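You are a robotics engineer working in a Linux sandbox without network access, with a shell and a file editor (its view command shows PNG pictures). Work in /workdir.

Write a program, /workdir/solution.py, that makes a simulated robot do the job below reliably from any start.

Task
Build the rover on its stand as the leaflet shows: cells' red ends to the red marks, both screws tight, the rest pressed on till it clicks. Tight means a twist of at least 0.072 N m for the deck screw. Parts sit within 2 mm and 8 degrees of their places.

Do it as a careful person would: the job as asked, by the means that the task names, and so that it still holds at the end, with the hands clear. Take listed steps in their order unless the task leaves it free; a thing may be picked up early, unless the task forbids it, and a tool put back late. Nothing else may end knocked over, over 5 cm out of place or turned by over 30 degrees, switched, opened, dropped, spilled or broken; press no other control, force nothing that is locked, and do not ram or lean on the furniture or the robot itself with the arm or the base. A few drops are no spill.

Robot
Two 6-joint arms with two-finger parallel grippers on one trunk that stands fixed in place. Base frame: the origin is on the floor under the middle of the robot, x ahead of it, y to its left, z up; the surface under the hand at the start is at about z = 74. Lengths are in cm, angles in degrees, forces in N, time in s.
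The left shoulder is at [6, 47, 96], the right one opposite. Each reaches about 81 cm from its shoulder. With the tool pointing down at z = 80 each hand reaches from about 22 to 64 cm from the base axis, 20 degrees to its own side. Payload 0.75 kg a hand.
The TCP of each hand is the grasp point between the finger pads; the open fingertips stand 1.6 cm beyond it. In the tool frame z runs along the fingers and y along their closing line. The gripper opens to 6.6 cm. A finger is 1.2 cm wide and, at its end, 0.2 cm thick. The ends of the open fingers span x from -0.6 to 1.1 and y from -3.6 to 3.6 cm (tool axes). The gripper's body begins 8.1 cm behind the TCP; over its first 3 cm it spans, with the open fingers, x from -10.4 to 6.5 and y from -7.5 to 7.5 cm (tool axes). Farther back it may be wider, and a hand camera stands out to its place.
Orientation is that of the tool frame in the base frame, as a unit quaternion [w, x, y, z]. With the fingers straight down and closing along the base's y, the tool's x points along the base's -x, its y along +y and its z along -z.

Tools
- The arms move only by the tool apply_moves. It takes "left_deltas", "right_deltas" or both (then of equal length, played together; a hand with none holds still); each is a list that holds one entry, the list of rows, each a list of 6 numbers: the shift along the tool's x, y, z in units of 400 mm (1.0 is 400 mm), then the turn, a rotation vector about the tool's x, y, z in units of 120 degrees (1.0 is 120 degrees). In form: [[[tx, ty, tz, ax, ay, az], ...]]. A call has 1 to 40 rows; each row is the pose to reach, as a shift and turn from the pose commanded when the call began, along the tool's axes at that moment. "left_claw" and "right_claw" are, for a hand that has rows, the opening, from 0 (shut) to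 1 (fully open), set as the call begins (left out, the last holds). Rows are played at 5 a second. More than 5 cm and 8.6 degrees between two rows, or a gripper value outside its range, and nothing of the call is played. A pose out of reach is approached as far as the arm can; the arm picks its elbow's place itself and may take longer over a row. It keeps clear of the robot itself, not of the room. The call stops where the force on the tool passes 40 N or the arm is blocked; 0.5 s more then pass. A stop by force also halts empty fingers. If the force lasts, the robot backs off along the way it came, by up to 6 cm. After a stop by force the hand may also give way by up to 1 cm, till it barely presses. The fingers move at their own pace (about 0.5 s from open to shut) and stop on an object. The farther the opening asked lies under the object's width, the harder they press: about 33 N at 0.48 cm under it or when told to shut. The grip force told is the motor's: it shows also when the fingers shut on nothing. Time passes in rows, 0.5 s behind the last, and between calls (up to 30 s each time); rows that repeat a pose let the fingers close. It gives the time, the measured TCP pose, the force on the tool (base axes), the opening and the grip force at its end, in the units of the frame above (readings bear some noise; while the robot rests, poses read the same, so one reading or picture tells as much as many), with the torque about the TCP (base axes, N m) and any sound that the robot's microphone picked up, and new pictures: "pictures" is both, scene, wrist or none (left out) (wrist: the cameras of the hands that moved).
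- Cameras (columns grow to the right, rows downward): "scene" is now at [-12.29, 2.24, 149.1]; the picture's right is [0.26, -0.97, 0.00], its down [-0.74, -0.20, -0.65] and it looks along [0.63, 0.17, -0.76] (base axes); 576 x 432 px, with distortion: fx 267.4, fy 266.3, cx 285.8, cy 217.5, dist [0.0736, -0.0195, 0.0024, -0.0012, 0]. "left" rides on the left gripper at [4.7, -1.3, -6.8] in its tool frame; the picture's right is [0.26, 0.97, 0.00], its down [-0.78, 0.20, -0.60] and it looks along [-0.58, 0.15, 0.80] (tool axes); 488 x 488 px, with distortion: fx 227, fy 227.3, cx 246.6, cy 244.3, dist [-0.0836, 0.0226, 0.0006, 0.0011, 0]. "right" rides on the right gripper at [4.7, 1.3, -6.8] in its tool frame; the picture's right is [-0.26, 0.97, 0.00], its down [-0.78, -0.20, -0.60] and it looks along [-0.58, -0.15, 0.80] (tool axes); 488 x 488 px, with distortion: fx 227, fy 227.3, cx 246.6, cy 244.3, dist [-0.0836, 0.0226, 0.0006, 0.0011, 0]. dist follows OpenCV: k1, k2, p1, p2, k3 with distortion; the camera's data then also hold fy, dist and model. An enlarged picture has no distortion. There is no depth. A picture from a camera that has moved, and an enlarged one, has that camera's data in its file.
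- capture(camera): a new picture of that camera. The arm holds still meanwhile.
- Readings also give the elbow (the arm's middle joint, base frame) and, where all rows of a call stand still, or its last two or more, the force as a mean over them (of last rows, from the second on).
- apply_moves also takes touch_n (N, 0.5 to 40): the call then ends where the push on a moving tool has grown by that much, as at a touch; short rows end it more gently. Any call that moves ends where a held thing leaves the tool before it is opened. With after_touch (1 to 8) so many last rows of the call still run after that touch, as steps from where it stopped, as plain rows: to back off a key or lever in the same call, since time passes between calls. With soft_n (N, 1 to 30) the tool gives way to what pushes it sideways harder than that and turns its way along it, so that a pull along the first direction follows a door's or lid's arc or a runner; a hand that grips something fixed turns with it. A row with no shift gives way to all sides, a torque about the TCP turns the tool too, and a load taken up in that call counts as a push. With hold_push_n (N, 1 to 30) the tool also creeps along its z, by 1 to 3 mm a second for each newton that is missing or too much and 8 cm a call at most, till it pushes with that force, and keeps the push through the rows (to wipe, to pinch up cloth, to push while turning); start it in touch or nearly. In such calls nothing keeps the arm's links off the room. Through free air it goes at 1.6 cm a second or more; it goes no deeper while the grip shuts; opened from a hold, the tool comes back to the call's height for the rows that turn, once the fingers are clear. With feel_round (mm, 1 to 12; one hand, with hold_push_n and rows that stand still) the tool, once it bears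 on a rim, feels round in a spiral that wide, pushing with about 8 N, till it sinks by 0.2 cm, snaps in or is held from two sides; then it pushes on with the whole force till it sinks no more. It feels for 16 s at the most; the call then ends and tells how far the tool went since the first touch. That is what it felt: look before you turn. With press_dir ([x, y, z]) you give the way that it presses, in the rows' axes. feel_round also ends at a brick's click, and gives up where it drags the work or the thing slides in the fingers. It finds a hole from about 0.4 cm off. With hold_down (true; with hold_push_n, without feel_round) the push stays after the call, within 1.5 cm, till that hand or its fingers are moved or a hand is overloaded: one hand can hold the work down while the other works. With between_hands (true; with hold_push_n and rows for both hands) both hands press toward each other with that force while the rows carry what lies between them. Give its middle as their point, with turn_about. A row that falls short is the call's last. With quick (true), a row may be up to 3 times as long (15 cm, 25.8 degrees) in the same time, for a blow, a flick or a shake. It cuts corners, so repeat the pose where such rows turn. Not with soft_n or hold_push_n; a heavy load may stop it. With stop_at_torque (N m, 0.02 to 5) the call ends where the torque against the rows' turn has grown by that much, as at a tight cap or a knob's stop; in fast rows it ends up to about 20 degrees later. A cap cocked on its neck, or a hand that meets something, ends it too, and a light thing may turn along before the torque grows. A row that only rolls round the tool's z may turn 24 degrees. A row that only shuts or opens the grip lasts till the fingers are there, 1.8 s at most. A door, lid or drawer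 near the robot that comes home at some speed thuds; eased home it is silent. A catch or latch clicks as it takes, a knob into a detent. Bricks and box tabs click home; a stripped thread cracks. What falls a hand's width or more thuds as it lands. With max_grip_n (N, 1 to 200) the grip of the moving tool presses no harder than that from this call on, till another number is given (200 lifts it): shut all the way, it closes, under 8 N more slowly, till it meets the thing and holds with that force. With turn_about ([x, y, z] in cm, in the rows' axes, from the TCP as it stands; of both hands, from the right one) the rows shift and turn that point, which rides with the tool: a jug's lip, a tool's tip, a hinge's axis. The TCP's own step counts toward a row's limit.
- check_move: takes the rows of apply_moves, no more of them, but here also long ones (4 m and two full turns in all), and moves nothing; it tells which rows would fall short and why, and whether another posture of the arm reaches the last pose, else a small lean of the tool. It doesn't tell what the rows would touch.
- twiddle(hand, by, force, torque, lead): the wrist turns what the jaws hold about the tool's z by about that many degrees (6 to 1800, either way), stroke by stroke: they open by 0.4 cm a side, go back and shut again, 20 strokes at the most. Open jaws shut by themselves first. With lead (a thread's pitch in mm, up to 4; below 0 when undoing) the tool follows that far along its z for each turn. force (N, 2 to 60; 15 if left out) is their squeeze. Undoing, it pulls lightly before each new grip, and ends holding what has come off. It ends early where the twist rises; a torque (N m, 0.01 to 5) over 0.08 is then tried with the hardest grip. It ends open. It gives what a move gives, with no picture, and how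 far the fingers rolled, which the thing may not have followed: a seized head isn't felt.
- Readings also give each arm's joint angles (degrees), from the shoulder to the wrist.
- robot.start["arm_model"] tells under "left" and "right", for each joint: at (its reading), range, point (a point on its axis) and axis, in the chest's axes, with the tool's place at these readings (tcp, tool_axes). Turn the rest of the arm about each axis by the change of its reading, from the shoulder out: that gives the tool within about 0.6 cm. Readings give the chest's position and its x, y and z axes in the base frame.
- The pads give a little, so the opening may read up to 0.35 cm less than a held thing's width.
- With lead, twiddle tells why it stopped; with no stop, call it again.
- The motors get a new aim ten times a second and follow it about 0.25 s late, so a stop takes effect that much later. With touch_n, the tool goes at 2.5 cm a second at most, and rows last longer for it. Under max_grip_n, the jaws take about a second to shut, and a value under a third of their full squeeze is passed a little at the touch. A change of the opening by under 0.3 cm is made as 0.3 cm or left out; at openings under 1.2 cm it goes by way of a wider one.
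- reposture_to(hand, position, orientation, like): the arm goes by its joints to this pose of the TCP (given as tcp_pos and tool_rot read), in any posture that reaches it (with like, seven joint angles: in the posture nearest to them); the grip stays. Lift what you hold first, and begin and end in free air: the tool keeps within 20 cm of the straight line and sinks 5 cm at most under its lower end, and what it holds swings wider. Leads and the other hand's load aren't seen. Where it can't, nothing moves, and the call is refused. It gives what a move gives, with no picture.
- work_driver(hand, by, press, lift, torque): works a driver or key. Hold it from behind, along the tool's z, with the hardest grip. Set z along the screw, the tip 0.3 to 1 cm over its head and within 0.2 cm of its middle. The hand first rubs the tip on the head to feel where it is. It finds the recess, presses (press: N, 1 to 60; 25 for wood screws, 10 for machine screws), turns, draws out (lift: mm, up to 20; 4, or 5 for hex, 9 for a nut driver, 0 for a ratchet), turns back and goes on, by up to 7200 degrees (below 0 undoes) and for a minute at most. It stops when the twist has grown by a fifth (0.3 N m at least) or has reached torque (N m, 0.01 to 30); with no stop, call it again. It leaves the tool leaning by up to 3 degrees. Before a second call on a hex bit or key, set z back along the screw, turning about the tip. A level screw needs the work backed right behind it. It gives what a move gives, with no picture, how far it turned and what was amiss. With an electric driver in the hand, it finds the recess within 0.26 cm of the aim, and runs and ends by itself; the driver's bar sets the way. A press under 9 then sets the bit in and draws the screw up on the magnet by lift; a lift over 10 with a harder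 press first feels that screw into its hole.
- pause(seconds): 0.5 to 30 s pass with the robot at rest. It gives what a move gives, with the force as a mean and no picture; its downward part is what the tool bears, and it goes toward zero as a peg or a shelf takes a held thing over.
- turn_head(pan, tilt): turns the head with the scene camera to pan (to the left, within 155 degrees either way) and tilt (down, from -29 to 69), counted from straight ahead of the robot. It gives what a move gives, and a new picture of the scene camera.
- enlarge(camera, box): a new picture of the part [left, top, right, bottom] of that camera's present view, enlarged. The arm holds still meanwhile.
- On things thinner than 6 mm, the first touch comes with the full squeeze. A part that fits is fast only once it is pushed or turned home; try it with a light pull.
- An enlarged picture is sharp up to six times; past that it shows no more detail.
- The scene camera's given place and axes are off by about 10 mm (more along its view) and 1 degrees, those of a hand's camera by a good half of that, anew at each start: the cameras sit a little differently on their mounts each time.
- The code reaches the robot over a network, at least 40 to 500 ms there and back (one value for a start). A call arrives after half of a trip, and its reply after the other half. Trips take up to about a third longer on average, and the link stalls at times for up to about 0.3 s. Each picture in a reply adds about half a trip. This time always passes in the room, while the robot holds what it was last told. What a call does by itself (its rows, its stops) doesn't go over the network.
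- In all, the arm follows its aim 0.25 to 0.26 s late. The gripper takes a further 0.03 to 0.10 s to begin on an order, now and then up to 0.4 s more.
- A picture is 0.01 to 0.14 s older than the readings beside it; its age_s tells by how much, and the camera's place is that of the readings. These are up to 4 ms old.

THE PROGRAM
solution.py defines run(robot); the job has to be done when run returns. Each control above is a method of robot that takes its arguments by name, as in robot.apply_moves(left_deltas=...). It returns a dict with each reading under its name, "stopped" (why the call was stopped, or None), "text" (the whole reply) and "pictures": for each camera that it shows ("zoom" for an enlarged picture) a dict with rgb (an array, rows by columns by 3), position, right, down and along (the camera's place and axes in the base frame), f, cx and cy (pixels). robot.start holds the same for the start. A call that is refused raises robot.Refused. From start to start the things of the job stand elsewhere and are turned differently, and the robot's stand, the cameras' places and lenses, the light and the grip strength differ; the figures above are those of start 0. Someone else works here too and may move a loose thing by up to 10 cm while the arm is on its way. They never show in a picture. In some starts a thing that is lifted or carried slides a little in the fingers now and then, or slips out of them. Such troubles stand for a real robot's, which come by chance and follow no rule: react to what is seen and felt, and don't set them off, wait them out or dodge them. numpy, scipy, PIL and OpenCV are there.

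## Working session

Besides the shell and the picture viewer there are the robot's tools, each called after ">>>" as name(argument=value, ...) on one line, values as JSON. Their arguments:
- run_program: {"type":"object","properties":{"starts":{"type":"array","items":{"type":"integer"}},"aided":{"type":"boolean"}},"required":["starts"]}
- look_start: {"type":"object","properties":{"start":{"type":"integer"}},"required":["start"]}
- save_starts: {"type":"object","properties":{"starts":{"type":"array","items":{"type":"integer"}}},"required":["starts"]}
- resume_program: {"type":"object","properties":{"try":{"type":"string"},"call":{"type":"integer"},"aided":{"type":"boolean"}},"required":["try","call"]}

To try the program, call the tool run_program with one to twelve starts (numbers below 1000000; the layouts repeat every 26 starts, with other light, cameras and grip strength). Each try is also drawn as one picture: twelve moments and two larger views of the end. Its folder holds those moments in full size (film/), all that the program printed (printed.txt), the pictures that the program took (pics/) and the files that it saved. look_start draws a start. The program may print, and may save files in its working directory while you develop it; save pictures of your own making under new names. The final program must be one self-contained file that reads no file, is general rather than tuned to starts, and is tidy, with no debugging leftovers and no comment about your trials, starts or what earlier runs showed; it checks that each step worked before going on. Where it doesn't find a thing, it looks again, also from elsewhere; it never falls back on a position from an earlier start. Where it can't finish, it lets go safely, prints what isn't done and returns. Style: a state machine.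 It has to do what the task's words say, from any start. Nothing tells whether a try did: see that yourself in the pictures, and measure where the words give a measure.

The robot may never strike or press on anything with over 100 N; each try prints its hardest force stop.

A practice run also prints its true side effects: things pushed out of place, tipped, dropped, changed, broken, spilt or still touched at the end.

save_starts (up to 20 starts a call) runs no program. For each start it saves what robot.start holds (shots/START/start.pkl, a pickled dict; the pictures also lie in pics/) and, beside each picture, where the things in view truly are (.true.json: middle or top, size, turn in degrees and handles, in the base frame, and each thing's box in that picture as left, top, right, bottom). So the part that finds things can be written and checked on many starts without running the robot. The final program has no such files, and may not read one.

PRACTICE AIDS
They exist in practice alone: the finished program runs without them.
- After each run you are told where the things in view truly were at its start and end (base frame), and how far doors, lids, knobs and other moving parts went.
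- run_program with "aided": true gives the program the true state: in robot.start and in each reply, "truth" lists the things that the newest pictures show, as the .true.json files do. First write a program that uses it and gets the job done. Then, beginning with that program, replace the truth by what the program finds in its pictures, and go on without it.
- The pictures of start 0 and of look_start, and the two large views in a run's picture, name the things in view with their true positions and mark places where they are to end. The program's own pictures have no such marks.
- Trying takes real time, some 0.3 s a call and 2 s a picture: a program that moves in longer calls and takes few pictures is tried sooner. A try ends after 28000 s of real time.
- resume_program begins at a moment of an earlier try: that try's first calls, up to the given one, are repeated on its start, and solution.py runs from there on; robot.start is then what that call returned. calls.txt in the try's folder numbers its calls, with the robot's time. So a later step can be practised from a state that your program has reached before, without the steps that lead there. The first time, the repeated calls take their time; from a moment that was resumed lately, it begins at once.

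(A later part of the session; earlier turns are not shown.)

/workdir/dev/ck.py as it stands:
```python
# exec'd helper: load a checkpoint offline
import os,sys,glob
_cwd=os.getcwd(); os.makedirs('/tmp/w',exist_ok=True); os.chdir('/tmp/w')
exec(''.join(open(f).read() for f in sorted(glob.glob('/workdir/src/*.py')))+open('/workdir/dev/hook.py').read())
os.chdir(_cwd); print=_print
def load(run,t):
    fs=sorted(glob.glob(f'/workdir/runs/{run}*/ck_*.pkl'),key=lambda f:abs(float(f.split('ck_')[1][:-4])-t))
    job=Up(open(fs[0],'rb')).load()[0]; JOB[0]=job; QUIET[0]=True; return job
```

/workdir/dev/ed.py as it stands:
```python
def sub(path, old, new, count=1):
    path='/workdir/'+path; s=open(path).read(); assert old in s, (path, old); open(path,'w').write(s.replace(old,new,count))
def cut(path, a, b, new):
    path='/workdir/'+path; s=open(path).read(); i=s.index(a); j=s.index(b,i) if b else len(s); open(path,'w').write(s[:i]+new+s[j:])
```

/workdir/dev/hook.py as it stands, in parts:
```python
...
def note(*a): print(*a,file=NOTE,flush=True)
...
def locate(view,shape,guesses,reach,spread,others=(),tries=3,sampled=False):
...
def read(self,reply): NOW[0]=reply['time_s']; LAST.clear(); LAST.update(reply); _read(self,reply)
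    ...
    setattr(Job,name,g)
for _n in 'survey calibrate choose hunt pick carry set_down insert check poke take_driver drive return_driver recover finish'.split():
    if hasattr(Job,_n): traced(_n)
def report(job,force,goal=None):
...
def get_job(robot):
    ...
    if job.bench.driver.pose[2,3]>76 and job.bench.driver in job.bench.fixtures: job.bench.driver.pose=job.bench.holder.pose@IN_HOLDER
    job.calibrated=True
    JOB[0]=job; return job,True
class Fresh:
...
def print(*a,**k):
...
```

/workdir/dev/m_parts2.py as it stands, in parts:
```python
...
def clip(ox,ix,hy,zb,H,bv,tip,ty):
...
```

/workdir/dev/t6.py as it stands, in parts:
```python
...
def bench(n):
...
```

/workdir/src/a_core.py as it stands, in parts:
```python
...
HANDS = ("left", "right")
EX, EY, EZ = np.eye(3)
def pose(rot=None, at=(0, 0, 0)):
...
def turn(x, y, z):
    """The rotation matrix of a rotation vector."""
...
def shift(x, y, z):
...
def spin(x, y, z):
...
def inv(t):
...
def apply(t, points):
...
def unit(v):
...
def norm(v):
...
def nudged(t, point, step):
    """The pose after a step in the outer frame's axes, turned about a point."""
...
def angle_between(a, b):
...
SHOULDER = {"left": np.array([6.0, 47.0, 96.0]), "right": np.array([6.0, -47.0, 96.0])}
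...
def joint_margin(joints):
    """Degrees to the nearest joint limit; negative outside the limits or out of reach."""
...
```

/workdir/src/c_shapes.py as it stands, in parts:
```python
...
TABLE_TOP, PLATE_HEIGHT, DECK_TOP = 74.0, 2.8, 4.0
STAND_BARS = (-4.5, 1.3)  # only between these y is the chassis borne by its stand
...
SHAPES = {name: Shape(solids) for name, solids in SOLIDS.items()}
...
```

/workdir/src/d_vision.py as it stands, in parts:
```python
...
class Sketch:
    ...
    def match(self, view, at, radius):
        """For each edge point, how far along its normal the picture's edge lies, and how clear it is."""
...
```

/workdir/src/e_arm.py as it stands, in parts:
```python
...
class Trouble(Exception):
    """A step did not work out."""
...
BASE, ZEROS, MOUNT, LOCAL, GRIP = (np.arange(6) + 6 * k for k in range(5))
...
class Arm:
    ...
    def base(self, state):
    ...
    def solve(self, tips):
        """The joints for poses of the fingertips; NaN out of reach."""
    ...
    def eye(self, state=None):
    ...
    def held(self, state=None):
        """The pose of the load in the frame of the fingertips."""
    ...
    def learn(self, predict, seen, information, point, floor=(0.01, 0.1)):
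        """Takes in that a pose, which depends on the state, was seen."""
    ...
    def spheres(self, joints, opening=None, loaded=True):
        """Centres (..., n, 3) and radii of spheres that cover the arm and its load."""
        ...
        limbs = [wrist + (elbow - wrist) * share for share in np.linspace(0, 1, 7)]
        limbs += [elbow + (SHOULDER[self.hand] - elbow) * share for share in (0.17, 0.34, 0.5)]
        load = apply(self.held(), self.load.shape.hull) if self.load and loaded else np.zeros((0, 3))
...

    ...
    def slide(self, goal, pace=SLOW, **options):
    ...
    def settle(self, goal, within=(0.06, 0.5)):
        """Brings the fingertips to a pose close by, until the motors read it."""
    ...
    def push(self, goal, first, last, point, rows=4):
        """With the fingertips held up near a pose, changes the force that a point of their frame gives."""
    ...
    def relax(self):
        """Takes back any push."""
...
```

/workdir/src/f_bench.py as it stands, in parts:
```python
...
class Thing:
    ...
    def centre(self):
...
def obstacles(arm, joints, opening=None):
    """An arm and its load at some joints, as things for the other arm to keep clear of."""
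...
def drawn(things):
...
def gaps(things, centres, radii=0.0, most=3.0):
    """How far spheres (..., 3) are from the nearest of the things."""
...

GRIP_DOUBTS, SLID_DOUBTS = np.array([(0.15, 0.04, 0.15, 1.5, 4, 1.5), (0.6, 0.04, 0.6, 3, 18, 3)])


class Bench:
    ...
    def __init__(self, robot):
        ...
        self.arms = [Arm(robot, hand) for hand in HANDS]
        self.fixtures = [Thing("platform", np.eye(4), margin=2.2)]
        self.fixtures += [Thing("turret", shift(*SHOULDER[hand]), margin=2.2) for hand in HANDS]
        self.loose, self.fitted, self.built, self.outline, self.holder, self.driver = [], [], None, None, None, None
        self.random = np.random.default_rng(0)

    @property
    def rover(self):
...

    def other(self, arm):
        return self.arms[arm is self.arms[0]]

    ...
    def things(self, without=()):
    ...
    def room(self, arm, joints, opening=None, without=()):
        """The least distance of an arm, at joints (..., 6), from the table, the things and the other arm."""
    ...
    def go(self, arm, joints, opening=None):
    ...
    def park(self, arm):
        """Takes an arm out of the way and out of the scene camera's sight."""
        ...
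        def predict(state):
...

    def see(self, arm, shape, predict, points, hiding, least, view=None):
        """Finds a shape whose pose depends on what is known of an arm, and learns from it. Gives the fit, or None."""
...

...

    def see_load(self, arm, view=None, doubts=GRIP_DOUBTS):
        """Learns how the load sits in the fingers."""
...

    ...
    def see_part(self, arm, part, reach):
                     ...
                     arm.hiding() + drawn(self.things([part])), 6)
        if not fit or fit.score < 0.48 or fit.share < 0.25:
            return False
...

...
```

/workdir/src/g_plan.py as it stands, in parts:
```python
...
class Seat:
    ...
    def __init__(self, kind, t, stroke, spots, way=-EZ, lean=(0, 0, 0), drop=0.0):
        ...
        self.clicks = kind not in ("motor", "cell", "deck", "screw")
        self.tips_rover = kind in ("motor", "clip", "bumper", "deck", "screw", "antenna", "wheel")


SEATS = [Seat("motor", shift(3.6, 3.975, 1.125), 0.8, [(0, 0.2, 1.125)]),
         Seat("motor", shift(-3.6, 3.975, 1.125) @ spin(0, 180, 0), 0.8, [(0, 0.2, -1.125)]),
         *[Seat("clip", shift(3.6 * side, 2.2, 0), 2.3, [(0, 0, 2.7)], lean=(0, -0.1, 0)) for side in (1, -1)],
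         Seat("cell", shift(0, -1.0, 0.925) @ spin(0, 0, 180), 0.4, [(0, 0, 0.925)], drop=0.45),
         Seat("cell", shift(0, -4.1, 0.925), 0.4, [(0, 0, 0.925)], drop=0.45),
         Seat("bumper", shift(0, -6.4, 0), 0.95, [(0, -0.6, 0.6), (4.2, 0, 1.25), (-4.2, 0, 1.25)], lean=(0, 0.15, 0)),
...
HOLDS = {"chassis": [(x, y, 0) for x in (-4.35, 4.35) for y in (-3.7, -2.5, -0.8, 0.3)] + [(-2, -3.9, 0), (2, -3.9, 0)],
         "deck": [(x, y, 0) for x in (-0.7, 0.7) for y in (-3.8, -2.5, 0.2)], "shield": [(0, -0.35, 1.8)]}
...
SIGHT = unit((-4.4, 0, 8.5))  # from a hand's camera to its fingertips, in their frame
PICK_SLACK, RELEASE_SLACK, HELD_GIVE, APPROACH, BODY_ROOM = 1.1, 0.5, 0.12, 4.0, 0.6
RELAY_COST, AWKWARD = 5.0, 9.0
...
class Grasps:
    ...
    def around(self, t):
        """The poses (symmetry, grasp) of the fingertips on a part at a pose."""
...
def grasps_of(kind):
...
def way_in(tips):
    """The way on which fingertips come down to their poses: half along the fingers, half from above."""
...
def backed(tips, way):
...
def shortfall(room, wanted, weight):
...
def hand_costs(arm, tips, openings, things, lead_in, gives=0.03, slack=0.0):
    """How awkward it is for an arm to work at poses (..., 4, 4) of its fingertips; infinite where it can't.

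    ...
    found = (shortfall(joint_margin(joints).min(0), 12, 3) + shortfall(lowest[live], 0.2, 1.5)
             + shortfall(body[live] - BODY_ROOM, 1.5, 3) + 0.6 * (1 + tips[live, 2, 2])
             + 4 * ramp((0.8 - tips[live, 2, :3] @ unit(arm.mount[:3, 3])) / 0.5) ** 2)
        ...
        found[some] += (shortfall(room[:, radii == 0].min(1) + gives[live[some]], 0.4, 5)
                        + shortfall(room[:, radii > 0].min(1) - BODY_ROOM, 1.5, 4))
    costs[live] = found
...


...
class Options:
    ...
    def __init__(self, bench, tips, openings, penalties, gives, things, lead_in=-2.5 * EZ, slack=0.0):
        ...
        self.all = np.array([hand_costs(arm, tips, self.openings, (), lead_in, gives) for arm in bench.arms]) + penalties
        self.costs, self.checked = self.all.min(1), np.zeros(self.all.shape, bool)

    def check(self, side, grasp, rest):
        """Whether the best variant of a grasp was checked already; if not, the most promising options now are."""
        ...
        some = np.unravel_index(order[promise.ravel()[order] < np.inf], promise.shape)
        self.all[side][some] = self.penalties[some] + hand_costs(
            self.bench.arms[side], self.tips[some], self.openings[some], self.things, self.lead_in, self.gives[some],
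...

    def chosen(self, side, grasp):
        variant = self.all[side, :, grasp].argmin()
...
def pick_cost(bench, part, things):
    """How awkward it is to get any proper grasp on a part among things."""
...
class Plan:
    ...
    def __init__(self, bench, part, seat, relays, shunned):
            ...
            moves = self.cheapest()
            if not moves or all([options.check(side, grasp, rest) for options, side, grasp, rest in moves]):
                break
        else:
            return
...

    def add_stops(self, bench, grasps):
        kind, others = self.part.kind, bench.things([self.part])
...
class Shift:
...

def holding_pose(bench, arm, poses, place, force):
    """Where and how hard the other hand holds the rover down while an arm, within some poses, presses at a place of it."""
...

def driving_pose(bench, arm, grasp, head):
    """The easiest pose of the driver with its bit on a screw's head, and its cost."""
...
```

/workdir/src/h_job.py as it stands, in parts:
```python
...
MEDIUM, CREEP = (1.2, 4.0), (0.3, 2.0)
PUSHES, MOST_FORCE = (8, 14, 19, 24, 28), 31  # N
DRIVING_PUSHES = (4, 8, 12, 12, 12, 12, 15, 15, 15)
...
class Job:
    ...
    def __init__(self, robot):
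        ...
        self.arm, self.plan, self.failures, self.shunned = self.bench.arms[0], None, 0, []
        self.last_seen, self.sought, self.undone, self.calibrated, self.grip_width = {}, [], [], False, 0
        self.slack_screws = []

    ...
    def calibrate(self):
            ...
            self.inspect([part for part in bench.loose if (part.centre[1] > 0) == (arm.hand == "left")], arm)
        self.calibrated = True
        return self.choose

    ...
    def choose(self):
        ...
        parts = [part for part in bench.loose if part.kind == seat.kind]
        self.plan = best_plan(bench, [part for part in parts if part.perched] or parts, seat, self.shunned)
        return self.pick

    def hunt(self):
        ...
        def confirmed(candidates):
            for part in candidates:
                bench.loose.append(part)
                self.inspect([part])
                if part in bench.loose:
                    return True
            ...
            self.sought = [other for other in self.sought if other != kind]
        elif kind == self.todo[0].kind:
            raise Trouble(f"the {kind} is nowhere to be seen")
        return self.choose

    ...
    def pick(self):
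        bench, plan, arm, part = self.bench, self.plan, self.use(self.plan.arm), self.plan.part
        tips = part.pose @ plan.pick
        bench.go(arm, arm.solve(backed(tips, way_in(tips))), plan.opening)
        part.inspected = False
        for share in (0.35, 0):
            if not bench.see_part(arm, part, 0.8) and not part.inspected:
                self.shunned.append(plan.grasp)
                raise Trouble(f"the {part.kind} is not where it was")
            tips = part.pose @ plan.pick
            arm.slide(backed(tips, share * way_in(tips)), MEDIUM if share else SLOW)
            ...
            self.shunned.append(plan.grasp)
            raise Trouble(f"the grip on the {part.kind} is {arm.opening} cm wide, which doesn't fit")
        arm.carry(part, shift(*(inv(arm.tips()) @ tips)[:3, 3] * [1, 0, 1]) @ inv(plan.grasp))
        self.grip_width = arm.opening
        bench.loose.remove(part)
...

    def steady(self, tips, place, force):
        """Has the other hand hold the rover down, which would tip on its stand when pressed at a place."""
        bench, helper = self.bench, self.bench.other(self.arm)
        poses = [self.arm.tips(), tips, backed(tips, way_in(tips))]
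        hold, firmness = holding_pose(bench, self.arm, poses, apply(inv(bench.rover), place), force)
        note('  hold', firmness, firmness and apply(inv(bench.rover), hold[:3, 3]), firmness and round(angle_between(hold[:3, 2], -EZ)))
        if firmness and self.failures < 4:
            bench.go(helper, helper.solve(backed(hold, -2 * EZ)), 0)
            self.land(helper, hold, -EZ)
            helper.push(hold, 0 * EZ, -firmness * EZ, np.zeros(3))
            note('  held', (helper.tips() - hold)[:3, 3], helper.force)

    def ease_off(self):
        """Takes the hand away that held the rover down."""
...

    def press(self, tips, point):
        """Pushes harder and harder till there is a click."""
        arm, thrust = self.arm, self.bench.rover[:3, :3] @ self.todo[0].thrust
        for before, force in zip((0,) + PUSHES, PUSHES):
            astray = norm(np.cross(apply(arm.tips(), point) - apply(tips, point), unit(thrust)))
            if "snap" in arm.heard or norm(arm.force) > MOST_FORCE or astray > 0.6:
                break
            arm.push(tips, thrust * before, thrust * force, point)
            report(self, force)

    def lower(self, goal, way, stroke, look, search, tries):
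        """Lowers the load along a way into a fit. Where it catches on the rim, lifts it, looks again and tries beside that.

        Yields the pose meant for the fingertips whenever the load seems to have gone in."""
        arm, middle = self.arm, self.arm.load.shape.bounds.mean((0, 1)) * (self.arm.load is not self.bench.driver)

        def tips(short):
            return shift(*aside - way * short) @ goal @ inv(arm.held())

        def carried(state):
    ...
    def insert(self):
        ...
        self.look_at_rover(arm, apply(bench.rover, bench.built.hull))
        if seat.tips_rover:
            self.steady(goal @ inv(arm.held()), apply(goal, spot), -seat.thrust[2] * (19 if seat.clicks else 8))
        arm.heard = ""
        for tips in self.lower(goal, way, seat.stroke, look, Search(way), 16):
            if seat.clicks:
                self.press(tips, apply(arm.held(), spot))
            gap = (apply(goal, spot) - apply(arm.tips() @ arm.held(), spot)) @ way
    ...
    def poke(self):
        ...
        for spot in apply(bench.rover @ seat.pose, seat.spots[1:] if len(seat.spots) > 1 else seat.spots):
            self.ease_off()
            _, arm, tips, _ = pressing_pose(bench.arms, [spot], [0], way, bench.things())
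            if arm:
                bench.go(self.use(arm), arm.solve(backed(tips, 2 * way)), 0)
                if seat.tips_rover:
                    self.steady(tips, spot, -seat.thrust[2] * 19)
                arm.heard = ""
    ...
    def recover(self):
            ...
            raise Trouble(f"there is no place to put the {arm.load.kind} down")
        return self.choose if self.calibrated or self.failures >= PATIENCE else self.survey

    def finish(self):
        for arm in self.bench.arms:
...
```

```bash
cd /workdir && cat > /tmp/p.py <<'E'
exec(open('/workdir/dev/ed.py').read())
sub('src/f_bench.py','''fit.score < 0.48 or fit.share < 0.25''','''fit.score < (0.55 if kind == "screw" else 0.48) or fit.share < 0.25''')
sub('src/f_bench.py','''        self.fixtures = [Thing("platform", np.eye(4), margin=2.2)]
        self.fixtures += [Thing("turret", shift(*SHOULDER[hand]), margin=2.2) for hand in HANDS]
''','''        self.fixtures = self.body()
''')
sub('src/f_bench.py','''    def other(self, arm):''','''    def body(self):
        """The robot's own trunk, where the arms' bases have turned out to be."""
        bases = [arm.base(arm.state) for arm in self.arms]
        return [Thing("platform", shift(*np.mean([base[:3, 3] for base in bases], 0)), margin=3.2)] + [
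            Thing("turret", base @ shift(*SHOULDER[hand]), margin=2.2) for base, hand in zip(bases, HANDS)]

    def other(self, arm):''')
sub('src/h_job.py','''        self.calibrated = True
''','''        bench.fixtures[:3], self.calibrated = bench.body(), True
''')
E
python3 /tmp/p.py; cat > /tmp/a.py <<'E'
__name__='x'
exec(open('/workdir/dev/ck.py').read())
job=load('034_start1',975); b=job.bench
print([a.state[BASE].round(1) for a in b.arms],b.rover[:3,3])
print([(p.kind,p.centre.round(),p.perched) for p in b.loose if p.kind=='screw'], [(t.kind,t.centre.round()) for t in b.fixtures[4:]])
for seat in SEATS[8:10]:
  g=grasps_of('screw'); tips=g.around(b.rover@seat.goal)
  for a in b.arms:
    c0=hand_costs(a,tips,g.widths+.5,(),-2.3*EZ); c=hand_costs(a,tips,g.widths+.5,b.things(),-2.3*EZ,0.03,.5); print(a.hand,np.isfinite(c0).sum(),np.isfinite(c).sum(),c.min())
for p in b.loose:
    if p.kind=='screw': print(p.centre,pick_cost(b,p,b.things()),Shift(b,p).cost)
job=load('034_start2',606); b=job.bench
print([a.state[BASE].round(1) for a in b.arms],b.rover[:3,3],[(t.kind,t.centre.round()) for t in b.fixtures[4:]])
for p in b.loose:
    if p.kind=='clip': print(p.centre,pick_cost(b,p,b.things()),Shift(b,p).cost,pick_cost(b,p,[]),[(t.kind,pick_cost(b,p,[t])) for t in b.things([p]) if norm(t.centre-p.centre)<25])
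E
python3 /tmp/a.py | sed 's/np.float64//g; s/array//g'
```

```text
[([-0.7, -0.3,  0.3, -0. ,  0.2, -0.1]), ([-0.8, -0.8, -0.1,  0.1,  0.4,  0.3])] [47.21 -6.38 76.8 ]
[('screw', ([69., -5., 78.]), np.True_), ('screw', ([ 58., -11.,  74.]), np.False_)] [('leaflet', ([74., -6., 88.])), ('holder', ([ 51., -41.,  77.])), ('driver', ([ 51., -41.,  85.])), ('lump', ([ 41., -39.,  75.])), ('lump', ([43., 17., 75.])), ('lump', ([ 47., -29.,  75.])), ('lump', ([57.,  7., 75.])), ('lump', ([ 57., -19.,  75.])), ('lump', ([49., 49., 76.]))]
left 1302 940 0.036184427528455076
right 2268 1654 1.3322676295501878e-16
left 336 56 3.282091779775337
right 1184 646 0.036184427528455076
[69.37 -4.74 78.2 ] inf inf
[ 58.02 -10.87  74.36] 5.871231878183364 4.709841070656751
[([-1.2, -1.3,  0. ,  0.7, -0.1, -0.3]), ([ 0.3, -0.8,  0.1, -0.2,  0.3,  0.5])] [47.12  4.1  76.8 ] [('leaflet', ([74.,  3., 88.])), ('holder', ([ 53., -30.,  77.])), ('driver', ([ 52., -30.,  85.])), ('lump', ([ 42., -28.,  75.])), ('lump', ([42., 27., 75.])), ('lump', ([53., -6., 75.])), ('lump', ([58., 20., 75.])), ('lump', ([48., 60., 76.]))]
[60.09  0.85 74.6 ] inf inf 4.38339399953884 [('stand', (6.02602416552569)), ('leaflet', (4.38339399953884)), ('lump', (5.064127596745982)), ('lump', (4.38339399953884)), ('chassis', (inf)), ('motor', (inf)), ('motor', (4.38339399953884)), ('clip', (5.1181781990396695)), ('wheel', (4.38339399953884)), ('screw', (4.38339399953884)), ('screw', (4.38339399953884))]
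```

```bash
cd /workdir && cat > /tmp/a.py <<'E'
__name__='x'
exec(open('/workdir/dev/ck.py').read())
for t in (200,606):
  job=load('034_start2',t); b=job.bench
  p=[p for p in b.loose if p.kind=='clip' and p.centre[0]>55][0]; print(p.centre,p.vetted,[(round(Shift.pinch(b,p,b.things())[0],1)) for _ in range(3)],pick_cost(b,p,b.things()),pick_cost(b,p,job.later_obstacles(p)))
  ang=np.array(list(itertools.product(range(0,360,10),range(20,85,5),range(0,360,10))))
  tips=np.tile(shift(*p.centre),(len(ang),1,1)); tips[:,:3,:3]=turn(0,180,0)@Rotation.from_euler('ZYZ',ang,degrees=True).as_matrix()
  for a in b.arms:
    c0=hand_costs(a,tips,2.0,(),-2.5*EZ); ok=np.isfinite(c0); c=hand_costs(a,tips[ok],2.0,b.things([p]),-2.5*EZ)
    print(a.hand,ok.sum(),np.isfinite(c).sum(),[(ang[ok][k].tolist(),c[k].round(1),round(tips[ok][k][2,1],2)) for k in np.argsort(c)[:4]], {t.kind:int(np.isfinite(hand_costs(a,tips[ok],2.0,[t],-2.5*EZ)).sum()) for t in b.things([p]) if norm(t.centre-p.centre)<18})
print(p.pose[:3,:3])
E
python3 /tmp/a.py | sed 's/np.float64//g; s/array//g'
```

```text
[60.09  0.85 74.6 ] False [inf, inf, inf] inf inf
left 148 0 [([190, 50, 170], (inf), (-0.13)), ([190, 50, 180], (inf), (-0.0)), ([190, 50, 190], (inf), (0.13)), ([190, 55, 170], (inf), (-0.14))] {'stand': 29, 'lump': 148, 'chassis': 0, 'wheel': 143, 'screw': 148}
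right 54 0 [([120, 45, 20], (inf), (-0.24)), ([120, 50, 170], (inf), (-0.13)), ([120, 50, 180], (inf), (-0.0)), ([120, 50, 190], (inf), (0.13))] {'stand': 47, 'lump': 34, 'chassis': 0, 'wheel': 0, 'screw': 54}
[60.09  0.85 74.6 ] True [inf, inf, inf] inf inf
left 149 0 [([190, 45, 10], (inf), (-0.12)), ([190, 45, 20], (inf), (-0.24)), ([190, 50, 170], (inf), (-0.13)), ([190, 50, 180], (inf), (-0.0))] {'stand': 29, 'lump': 149, 'chassis': 0, 'motor': 5, 'clip': 99, 'screw': 149}
right 56 0 [([120, 45, 0], (inf), (0.0)), ([120, 45, 10], (inf), (-0.12)), ([120, 45, 20], (inf), (-0.24)), ([120, 50, 170], (inf), (-0.13))] {'stand': 49, 'lump': 36, 'chassis': 0, 'motor': 56, 'clip': 29, 'screw': 56}
[[-0.92  0.    0.4 ]
 [-0.4  -0.   -0.92]
 [ 0.   -1.    0.  ]]
```

```bash
cd /workdir && cat > /tmp/a.py <<'E'
__name__='x'
exec(open('/workdir/dev/ck.py').read())
job=load('034_start2',606); b=job.bench
p=[p for p in b.loose if p.kind=='clip' and p.centre[0]>55][0]
ang=np.array(list(itertools.product(range(0,360,5),range(20,85,5),range(0,360,10))))
tips=np.tile(shift(*p.centre),(len(ang),1,1)); tips[:,:3,:3]=turn(0,180,0)@Rotation.from_euler('ZYZ',ang,degrees=True).as_matrix()
for a in b.arms:
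    q=a.solve(tips); ok=(joint_margin(q)>0); c,r=a.spheres(q[ok],2.0,False); 
    g=gaps(b.things([p]),c,r); gt=(c[...,2]-r-TABLE_TOP)[:,r>0].min(1); gb=g[:,r>0].min(1); gf=g[:,r==0].min(1); s=np.minimum(np.minimum(gt,gb),gf+.5)
    print(a.hand,ok.sum())
    for k in np.argsort(-s)[:5]: print(ang[ok][k],q[ok][k].round(),tips[ok][k][:3,2].round(2),'table',gt[k].round(1),'body',gb[k].round(1),g[k][r>0].argmin(),'fing',gf[k].round(1))
E
python3 /tmp/a.py | sed 's/np.float64//g; s/array//g'; sed -n '/def distance/,/^$/p' src/b_geom.py
```

```text
left 2765
[240  40 300] [  34.   68.   42.   35.   36. -166.] [ 0.32 -0.56 -0.77] table 1.6 body 0.2 8 fing 1.3
[230  35 310] [  36.   69.   38.   19.   39. -152.] [ 0.37 -0.44 -0.82] table 2.2 body 0.1 16 fing 1.3
[225  35 320] [  37.   68.   40.   14.   37. -153.] [ 0.41 -0.41 -0.82] table 2.3 body 0.1 8 fing 1.3
[225  40 120] [37. 66. 47. 18. 28. 43.] [ 0.45 -0.45 -0.77] table 1.9 body -0.0 13 fing 1.3
[215  35 140] [39. 69. 37.  3. 39. 45.] [ 0.47 -0.33 -0.82] table 2.7 body -0.1 15 fing 1.3
right 1442
[130  50 230] [39. 66. 52. 32. 16. 15.] [ 0.49  0.59 -0.64] table 1.0 body 0.5 29 fing 1.6
[125  50 240] [37. 67. 50. 42. 20. 11.] [ 0.44  0.63 -0.64] table 0.9 body 0.5 29 fing 1.9
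[125  50 230] [37. 67. 50. 42. 20.  2.] [ 0.44  0.63 -0.64] table 1.0 body 0.5 29 fing 1.6
[120  50 250] [36. 68. 47. 46. 25. 13.] [ 0.38  0.66 -0.64] table 0.8 body 0.4 29 fing 1.8
[120  50 240] [36. 68. 47. 46. 25.  4.] [ 0.38  0.66 -0.64] table 0.9 body 0.4 29 fing 2.0
    def distance(self, points):
        """The signed distance of points (n, 3) from the shape, or a little less."""
        origin, pitch, values = self.field
        within = np.clip(points, self.low - 0.8, self.high + 0.8)
        near = ndimage.map_coordinates(values, ((within - origin) / pitch).T, order=1, mode="nearest")
        beyond = np.linalg.norm(points - within, axis=1)
        boxed = np.linalg.norm(points - np.clip(points, self.low, self.high), axis=1)
        return np.where(beyond > 0, np.maximum(np.hypot(near, beyond), boxed), near)
```

```bash
cd /workdir && cat >> /tmp/a.py <<'E'
print('---')
a=b.arms[1]; c,r=a.spheres(np.array([37,67,50,42,20,11.]),2.0,False)
for t in b.things([p]):
    g=gaps([t],c,r)[r>0]
    if g.min()<2: print(t.kind,g.min().round(2),g.argmin(),c[r>0][g.argmin()])
E
python3 /tmp/a.py | sed -n '/---/,$p'
```

```text
---
turret 0.5 29 [ 17.96 -37.99  99.12]
lump 1.08 17 [57.64 -4.93 76.51]
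chassis 1.51 11 [52.15 -3.36 80.01]
motor 0.59 11 [52.15 -3.36 80.01]
clip 1.52 11 [52.15 -3.36 80.01]
```

```bash
cd /workdir && cat > /tmp/a.py <<'E'
import re,glob,numpy as np
R=[]
for f in glob.glob('/workdir/runs/03[345]*/notes.txt'):
    on='033' in f or '035' in f
    for l in open(f):
        on|=l.startswith('choose')
        m=re.match(r'\s+#(\d+) built (\S+) sh(\S+) \[(.*)\] n7',l)
        if m and on: v=[float(x) for x in m.group(4).split()]; R.append((float(m.group(2)),float(m.group(3)),np.hypot(v[3],v[4]),v[2],f[14:24],m.group(1)))
A=np.array([r[:4] for r in R if 'start0' not in r[4] or '033' in r[4]]); print(len(A),np.percentile(A[:,2],[50,90,99]),np.percentile(A[:,0],[1,5,20,50]))
print([(r[4],r[5],r[0],r[1],round(r[2],1)) for r in R if r[2]>1.0][:30])
E
python3 /tmp/a.py | sed 's/np.float64//g'
```

```text
231 [0.43289722 1.04479663 1.76451422] [0.546 0.615 0.68  0.73 ]
[('034_start0', '90', 0.58, 0.22, (2.2)), ('034_start0', '102', 0.72, 0.59, (2.3)), ('034_start0', '104', 0.6, 0.91, (2.6)), ('034_start0', '106', 0.19, 0.24, (5.0)), ('034_start0', '108', 0.18, 0.6, (5.7)), ('034_start0', '112', 0.55, 0.6, (3.8)), ('034_start0', '114', 0.55, 0.6, (3.8)), ('034_start0', '121', 0.51, 0.64, (4.2)), ('034_start0', '123', 0.48, 0.64, (4.3)), ('034_start0', '127', 0.45, 0.66, (4.4)), ('034_start0', '129', 0.44, 0.66, (4.4)), ('034_start0', '136', 0.45, 0.71, (4.4)), ('034_start0', '138', 0.45, 0.7, (4.4)), ('034_start0', '142', 0.41, 0.71, (4.4)), ('034_start0', '144', 0.42, 0.7, (4.4)), ('034_start0', '151', 0.43, 0.73, (4.4)), ('034_start0', '153', 0.42, 0.72, (4.4)), ('034_start0', '157', 0.43, 0.73, (4.4)), ('034_start0', '159', 0.42, 0.73, (4.4)), ('034_start0', '166', 0.44, 0.72, (4.3)), ('034_start0', '168', 0.44, 0.72, (4.4)), ('034_start0', '172', 0.43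, 0.72, (4.4)), ('034_start0', '174', 0.43, 0.72, (4.4)), ('034_start3', '278', 0.76, 0.38, (1.1)), ('033_start0', '170', 0.56, 0.76, (1.0)), ('033_start0', '192', 0.69, 0.5, (1.6)), ('033_start0', '195', 0.67, 0.49, (1.5)), ('033_start0', '199', 0.65, 0.48, (1.5)), ('033_start0', '203', 0.67, 0.51, (1.8)), ('033_start0', '206', 0.68, 0.5, (1.5))]
```

```bash
cd /workdir && cat > /tmp/p.py <<'E'
exec(open('/workdir/dev/ed.py').read())
sub('src/e_arm.py','for share in (0.17, 0.34, 0.5)]','for share in (0.17, 0.34)]')
sub('src/g_plan.py','APPROACH, BODY_ROOM = 1.1, 0.5, 0.12, 4.0, 0.6','APPROACH = 1.1, 0.5, 0.12, 4.0')
sub('src/g_plan.py','shortfall(body[live] - BODY_ROOM, 1.5, 3)','shortfall(body[live] - 0.4, 1.7, 4)')
sub('src/g_plan.py','shortfall(room[:, radii > 0].min(1) - BODY_ROOM, 1.5, 4)','shortfall(room[:, radii > 0].min(1) - 0.2, 1.9, 7)')
sub('src/g_plan.py','''        self.tips_rover = kind in ("motor", "clip", "bumper", "deck", "screw", "antenna", "wheel")
''','''        self.tips_rover = kind in ("motor", "clip", "bumper", "deck", "screw", "antenna", "wheel")
        self.burden = -self.thrust[2] * (19 if self.clicks else 8)  # N, downward
''')
sub('src/g_plan.py','''self.costs, self.checked = self.all.min(1), np.zeros(self.all.shape, bool)''','''self.costs, self.checked, self.extra = self.all.min(1), np.zeros(self.all.shape, bool), np.zeros(self.all.shape)''')
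sub('src/g_plan.py','''self.all[side][some] = self.penalties[some] + hand_costs(''','''self.all[side][some] = self.penalties[some] + self.extra[side][some] + hand_costs(''')
sub('src/g_plan.py','''    def chosen(self, side, grasp):''','''    def disfavour(self, side, tips, cost):
        """Gives an extra cost to the options with an arm's fingertips near a pose. False if they had it already."""
        alike = np.linalg.norm((self.tips - tips)[..., :3, :] * [1, 1, 1, 0.3], axis=(2, 3)) < 0.6
        more = np.maximum(cost * alike - self.extra[side], 0)
        self.extra[side] += more
        self.all[side] += more
        self.costs = self.all.min(1)
        return more.any()

    def chosen(self, side, grasp):''')
sub('src/g_plan.py','''            if not moves or all([options.check(side, grasp, rest) for options, side, grasp, rest in moves]):
                break
''','''            if not moves or (all([options.check(side, grasp, rest) for options, side, grasp, rest in moves])
                             and self.leaves_room(bench, seat, *moves[-1][1:3])):
                break
''')
sub('src/g_plan.py','''    def add_stops(self, bench, grasps):''','''    def leaves_room(self, bench, seat, side, grasp):
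        """Whether a way of fitting the part stands; one that keeps the other hand from holding the rover gets dearer."""
        stop, (tips, opening) = self.stops[0], self.stops[0].chosen(side, grasp)
        if not seat.tips_rover:
            return True
        hold, _ = holding_pose(bench, bench.arms[side], [backed(tips, stop.lead_in), tips], opening,
                               apply(bench.rover @ seat.pose, seat.spots[0]), seat.burden)
        return hold is not None or not stop.disfavour(side, tips, 14 if seat.clicks else 7)

    def add_stops(self, bench, grasps):''')
cut('src/g_plan.py','def holding_pose(','def driving_pose','''def holding_spots(bench):
    return np.array([apply(thing.pose, spot) for thing in bench.fitted for spot in HOLDS.get(thing.kind, ())])


def holding_pose(bench, arm, poses, opening, place, force):
    """Where and how hard the other hand holds the rover down while an arm goes through some poses and presses at a place."""
    spots, along = holding_spots(bench), apply(inv(bench.rover), place)[1]
    edge = min(STAND_BARS, key=lambda y: abs(along - y))
    needed = force * abs(along - np.clip(along, *STAND_BARS)) / abs(apply(inv(bench.rover), spots)[:, 1] - edge)
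    things = bench.things() + [thing for tips in poses + [backed(poses[-1], way_in(poses[-1]))]
                               for thing in obstacles(arm, arm.solve(tips), opening)]
    _, helper, tips, best = pressing_pose([bench.other(arm)], spots, needed / 3, -EZ, things)
    return (tips, np.clip(needed[best] + 5, 10, 22)) if helper else (None, 0)


def poking_pose(bench, seat, spot):
    """The arm and the pose with which to press on a spot of a part, best so that the other hand can hold the rover."""
    found = []
    for arm in bench.arms:
        cost, able, tips, _ = pressing_pose([arm], [spot], [0], bench.rover[:3, :3] @ seat.way, bench.things())
        if able:
            unheld = seat.tips_rover and holding_pose(bench, arm, [tips], 0, spot, seat.burden)[0] is None
            found.append((cost + 14 * unheld, arm, tips))
    return min(found, key=lambda option: option[0], default=(0, None, None))[1:]


''')
cut('src/h_job.py','''    def steady(self''','''    def ease_off''','''    def steady(self, tips, place, force):
        """Has the other hand hold the rover down, which would tip on its stand when pressed at a place. True if it does."""
        bench, arm, helper = self.bench, self.arm, self.bench.other(self.arm)
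        hold, firmness = holding_pose(bench, arm, [arm.tips(), tips], arm.opening + RELEASE_SLACK, place, force)
        note('  hold', round(firmness), firmness and apply(inv(bench.rover), hold[:3, 3]), firmness and round(angle_between(hold[:3, 2], -EZ)))
        if hold is None or self.failures >= 6:
            return False
        bench.go(helper, helper.solve(backed(hold, -2 * EZ)), 0)
        self.land(helper, hold, -EZ)
        helper.push(hold, 0 * EZ, -firmness * EZ, np.zeros(3))
        return True

''')
cut('src/h_job.py','''    def press(self''','''    def lower(''','''    def press(self, tips, point):
        """Pushes harder and harder on a point of the fingertips' frame, and rocks the part, till there is a click."""
        arm, seat, rover = self.arm, self.todo[0], self.bench.rover[:3, :3]
        thrust, pivot, before = rover @ seat.thrust, apply(tips, point), 0
        first, second = np.eye(3)[seat.way == 0]
        sizes = abs(seat.pose[:3, :3]) @ (SHAPES[seat.kind].high - SHAPES[seat.kind].low)
        rocks = [sign * axis * np.clip(14 / (sizes @ other), 1.3, 3.5)
                 for axis, other in ((first, second), (second, first)) for sign in (-1, 1)]
        for force in PUSHES:
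            for rock in [0 * EZ] + (rocks + [0 * EZ] if force > PUSHES[1] else []):
                astray = norm(np.cross(apply(arm.tips(), point) - pivot, unit(thrust)))
                if "snap" in arm.heard or astray > 0.6 or (force > before and norm(arm.force) > MOST_FORCE):
                    return
                arm.push(nudged(tips, pivot, np.r_[0, 0, 0, rover @ rock]), thrust * before, thrust * force, point,
                         4 if force > before else 2)
                before = force
                if "snap" in arm.heard or not rock.any(): report(self, force)

''')
sub('src/h_job.py','PUSHES, MOST_FORCE = (8, 14, 19, 24, 28), 31','PUSHES, MOST_FORCE = (8, 13, 16, 20, 24, 27), 32')
sub('src/h_job.py','''        if seat.tips_rover:
            self.steady(goal @ inv(arm.held()), apply(goal, spot), -seat.thrust[2] * (19 if seat.clicks else 8))
''','''        firm = not seat.tips_rover or self.steady(goal @ inv(arm.held()), apply(goal, spot), seat.burden)
''')
sub('src/h_job.py','''            if seat.clicks:
                self.press(''','''            if seat.clicks and firm:
                self.press(''')
sub('src/h_job.py','''            _, arm, tips, _ = pressing_pose(bench.arms, [spot], [0], way, bench.things())
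''','''            arm, tips = poking_pose(bench, seat, spot)
''')
sub('src/h_job.py','self.steady(tips, spot, -seat.thrust[2] * 19)','self.steady(tips, spot, seat.burden)')
# askew
cut('src/f_bench.py','''    def see(self, arm''','''    def see_load''','''    def see(self, arm, shape, predict, points, hiding, least, view=None, vet=None):
        """Finds a shape whose pose depends on what is known of an arm, and learns from it. Gives the fit, or None."""
        expected, size = predict(arm.state), 0.8 if shape is SHAPES["bit"] else shape.radius
        spread = 2 * arm.spread(predict, shape.centre) + np.diag([0.03] * 3 + [0.3] * 3)
        reach = min(2 * np.sqrt(np.trace(spread[:3, :3])), 5)
        view = view or arm.camera.look(arm.eye(), points, min(reach, 3))
        fit = None
        for count, tries in ((6, 3), (24, 8)):
            steps = [np.zeros(6), *self.random.multivariate_normal(np.zeros(6), spread, count)]
            found = locate(view, shape, [nudged(expected, apply(expected, shape.centre), step) for step in steps],
                           reach, spread, hiding, tries, True)
            fit = max(filter(None, (fit, found)), key=lambda some: some.score, default=None)
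            if fit and fit.score > (0.68 if shape is self.built else 0.78):
                break
        if vet:
            vet(view, fit)
        if not fit or fit.score < least:
            return None
        sight = np.r_[apply(fit.pose, shape.centre) - view.eye[:3, 3], 0, 0, 0] * 0.025 / size
        noise = np.linalg.inv(fit.information + 1e-4 * np.eye(6)) + np.outer(sight, sight)
        arm.learn(predict, fit.pose, np.linalg.inv(noise), shape.centre, (0.012, 0.08 + 2.5 / size ** 2))
        return fit

    def see_rover(self, arm, view=None):
        """Learns where an arm is from a view of the rover, unless that turns out to sit askew."""
        eye, rover, hiding = arm.eye(), self.rover, self.hiding(arm) + drawn(self.loose)

        def vet(view, fit):
            if self.calibrated and not (fit and fit.score > 0.56 and angle_between(fit.pose[:3, 2], EZ) < ASKEW):
                guesses = [rover @ spin(x, y, 0) for x, y in itertools.product((0, -3, 3), repeat=2)]
                fit = locate(view, self.built, guesses, 0.8, (0.3, 0.3, 0.4, 4, 4, 1.5), hiding, 4, True)
                if fit and fit.score > 0.6 and fit.share > 0.2 and angle_between(fit.pose[:3, 2], EZ) > ASKEW:
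                    self.askew = fit.pose
                    raise Trouble("the rover sits askew on its stand")

        return self.see(arm, self.built, lambda state: eye @ inv(arm.eye(state)) @ rover, apply(rover, self.built.hull),
                        hiding, 0.56, view, vet)

''')
sub('src/f_bench.py','''        self.random = np.random.default_rng(0)
''','''        self.random, self.calibrated, self.askew = np.random.default_rng(0), False, None
''')
sub('src/f_bench.py','''(0.6, 0.04, 0.6, 3, 18, 3)])
''','''(0.6, 0.04, 0.6, 3, 18, 3)])
ASKEW = 1.5  # degrees
''')
sub('src/h_job.py','bench.fixtures[:3], self.calibrated = bench.body(), True','bench.fixtures[:3], bench.calibrated = bench.body(), True')
sub('src/h_job.py','''self.last_seen, self.sought, self.undone, self.calibrated, self.grip_width = {}, [], [], False, 0
        self.slack_screws = []''','''self.last_seen, self.sought, self.undone, self.grip_width = {}, [], [], 0
        self.slack_screws, self.mirages = [], []''')
sub('src/h_job.py','if self.calibrated or self.failures','if bench.calibrated or self.failures')
sub('src/h_job.py','''        self.ease_off()
        if arm.load and arm.load is not bench.driver:''','''        self.ease_off()
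        if bench.askew is not None and self.failures < PATIENCE:
            return self.reseat
        if arm.load and arm.load is not bench.driver:''')
sub('src/h_job.py','''    def finish(self):''','''    def reseat(self):
        """Drags the rover off the fence of its stand, on which it has come to ride."""
        bench, tipped, self.bench.askew = self.bench, self.bench.askew, None
        downhill, spots = unit(tipped[:3, 2] * [1, 1, 0]), apply(tipped @ inv(bench.rover), holding_spots(bench))
        if self.arm.load:
            bench.go(self.arm, self.arm.solve(shift(0, 0, 4) @ self.arm.tips()))
        else:
            bench.park(self.arm)
        things = bench.things() + obstacles(self.arm, self.arm.joints) * bool(self.arm.load)
        _, arm, tips, _ = pressing_pose([arm for arm in bench.arms if not arm.load], holding_spots(bench),
                                        (spots.mean(0) - spots) @ downhill, -EZ, things)
        if not arm:
            raise Trouble("there is no way to set the rover straight")
        tips = shift(*apply(tipped @ inv(bench.rover), tips[:3, 3]) - tips[:3, 3]) @ tips
        bench.go(arm, arm.solve(backed(tips, -2 * EZ)), 0)
        arm.settle(backed(tips, -0.8 * EZ), (0.1, 1))
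        arm.slide(tips, CREEP, free=False)
        arm.push(tips, 0 * EZ, -5 * EZ, np.zeros(3))
        for distance in (0.3, 0.6):
            arm.push(shift(*distance * downhill) @ tips, -5 * EZ, 2 * downhill - 5 * EZ, np.zeros(3))
            note('  drag', (arm.tips() - tips)[:3, 3], downhill, apply(inv(bench.rover), tips[:3, 3]))
        arm.relax()
        arm.slide(shift(0, 0, 2) @ arm.tips(), MEDIUM)
        self.look_at_rover(arm, apply(bench.rover, bench.built.hull))
        return self.recover

    def finish(self):''')
# shunning, mirages
sub('src/h_job.py','''        self.plan = best_plan(bench, [part for part in parts if part.perched] or parts, seat, self.shunned)
        return self.pick''','''        parts = [part for part in parts if part.perched] or parts
        try:
            self.plan = best_plan(bench, parts, seat, self.shunned)
        except Trouble:
            self.mirages += [parts[0].centre] * (self.failures % 3 > 0)
            self.lose(parts[0])
            raise
        return self.pick''')
sub('src/h_job.py','''            for part in candidates:
                bench.loose.append(part)''','''            for part in candidates:
                if any(norm(part.centre - place) < 1.5 for place in self.mirages):
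                    continue
                bench.loose.append(part)''')
sub('src/h_job.py','''        elif kind == self.todo[0].kind:
''','''        elif kind == self.todo[0].kind:
            self.mirages = []
''')
sub('src/h_job.py','''        tips = part.pose @ plan.pick
        bench.go(arm, arm.solve(backed(tips, way_in(tips))), plan.opening)''','''        tips = part.pose @ plan.pick
        self.shunned.append(plan.grasp)
        bench.go(arm, arm.solve(backed(tips, way_in(tips))), plan.opening)''')
sub('src/h_job.py','''                self.shunned.append(plan.grasp)
                raise Trouble(f"the {part.kind} is not where it was")''','''                raise Trouble(f"the {part.kind} is not where it was")''')
sub('src/h_job.py','''            self.shunned.append(plan.grasp)
            raise Trouble(f"the grip on the {part.kind} is {arm.opening} cm wide, which doesn't fit")
''','''            raise Trouble(f"the grip on the {part.kind} is {arm.opening} cm wide, which doesn't fit")
        self.shunned.pop()
''')
sub('dev/hook.py','    job.calibrated=True\n','    job.bench.calibrated=True; job.bench.__dict__.setdefault("askew",None)\n    if job.bench.fixtures[0].margin<3: job.bench.fixtures[:3]=job.bench.body()\n')
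sub('dev/hook.py','recover finish','recover reseat finish')
E
python3 /tmp/p.py; cat > dev/e20.py <<'E'
_adv=Job.advance
def advance(self):
    _adv(self); N[0]-=1
    return self.choose if N[0]>0 else None
Job.advance=advance; N=[1]
E
dev/mk.sh hook e20
```

```text
2809 solution.py
```

>>> resume_program(try="034_start0", call=270)

```text
start 0: the program ran to its end; ended at 691 s after 55 calls; force stops 0; side effects: none; picture: runs/037_start0/film.png
truly, at the start (base frame, cm): gear motor middle [32.2, 27.4, 75.1], turned -171.0 degrees; gear motor middle [39.6, 2.3, 75.1], turned 159.0 degrees; battery cell middle [41.0, 26.0, 74.9], turned -168.0 degrees; battery cell middle [50.4, 44.7, 74.9], turned 89.0 degrees; rover deck middle [43.3, -8.3, 76.0], turned -85.0 degrees; motor clip middle [28.3, 0.4, 74.6], turned 22.0 degrees; motor clip middle [51.9, 8.1, 74.6], turned -146.0 degrees; front bumper middle [44.9, 46.8, 74.8], turned -106.0 degrees; deck screw middle [22.5, -2.2, 74.3], turned -131.0 degrees; deck screw middle [28.7, -6.8, 74.3], turned -122.0 degrees; rover controller middle [44.0, 36.2, 74.8], turned -58.0 degrees; motor shield middle [61.7, 41.8, 74.9], turned -172.0 degrees; sonar sensor middle [51.5, 15.6, 74.7], turned 140.0 degrees; lamp dome middle [52.3, -22.1, 74.6], turned 103.0 degrees; lamp dome middle [56.0, -12.6, 74.6], turned 141.0 degrees; rover antenna middle [36.9, 51.7, 74.8], turned -56.0 degrees
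truly, at the end (base frame, cm): gear motor middle [41.4, 18.2, 77.9], turned -180.0 degrees; gear motor middle [41.4, 9.7, 77.9], turned 180.0 degrees; battery cell middle [41.0, 26.0, 74.9], turned -168.0 degrees; battery cell middle [50.4, 44.7, 74.9], turned 89.0 degrees; rover deck middle [43.3, -8.3, 76.0], turned -85.0 degrees; motor clip middle [39.6, 10.3, 78.2], turned 90.0 degrees; motor clip middle [39.6, 17.5, 78.2], turned 90.0 degrees; front bumper middle [44.9, 46.8, 74.8], turned -106.0 degrees; deck screw middle [28.7, -6.8, 74.3], turned -122.0 degrees; rover controller middle [44.0, 36.2, 74.8], turned -58.0 degrees; motor shield middle [61.7, 41.8, 74.9], turned -172.0 degrees; sonar sensor middle [51.5, 15.6, 74.7], turned 140.0 degrees; lamp dome middle [52.3, -22.1, 74.6], turned 103.0 degrees; lamp dome middle [56.0, -12.6, 74.6], turned 141.0 degrees; rover antenna middle [36.9, 51.7, 74.8], turned -56.0 degrees; rover wheel middle [50.0, 26.0, 77.0], turned -176.0 degrees
insert: the rover sits askew on its stand
```

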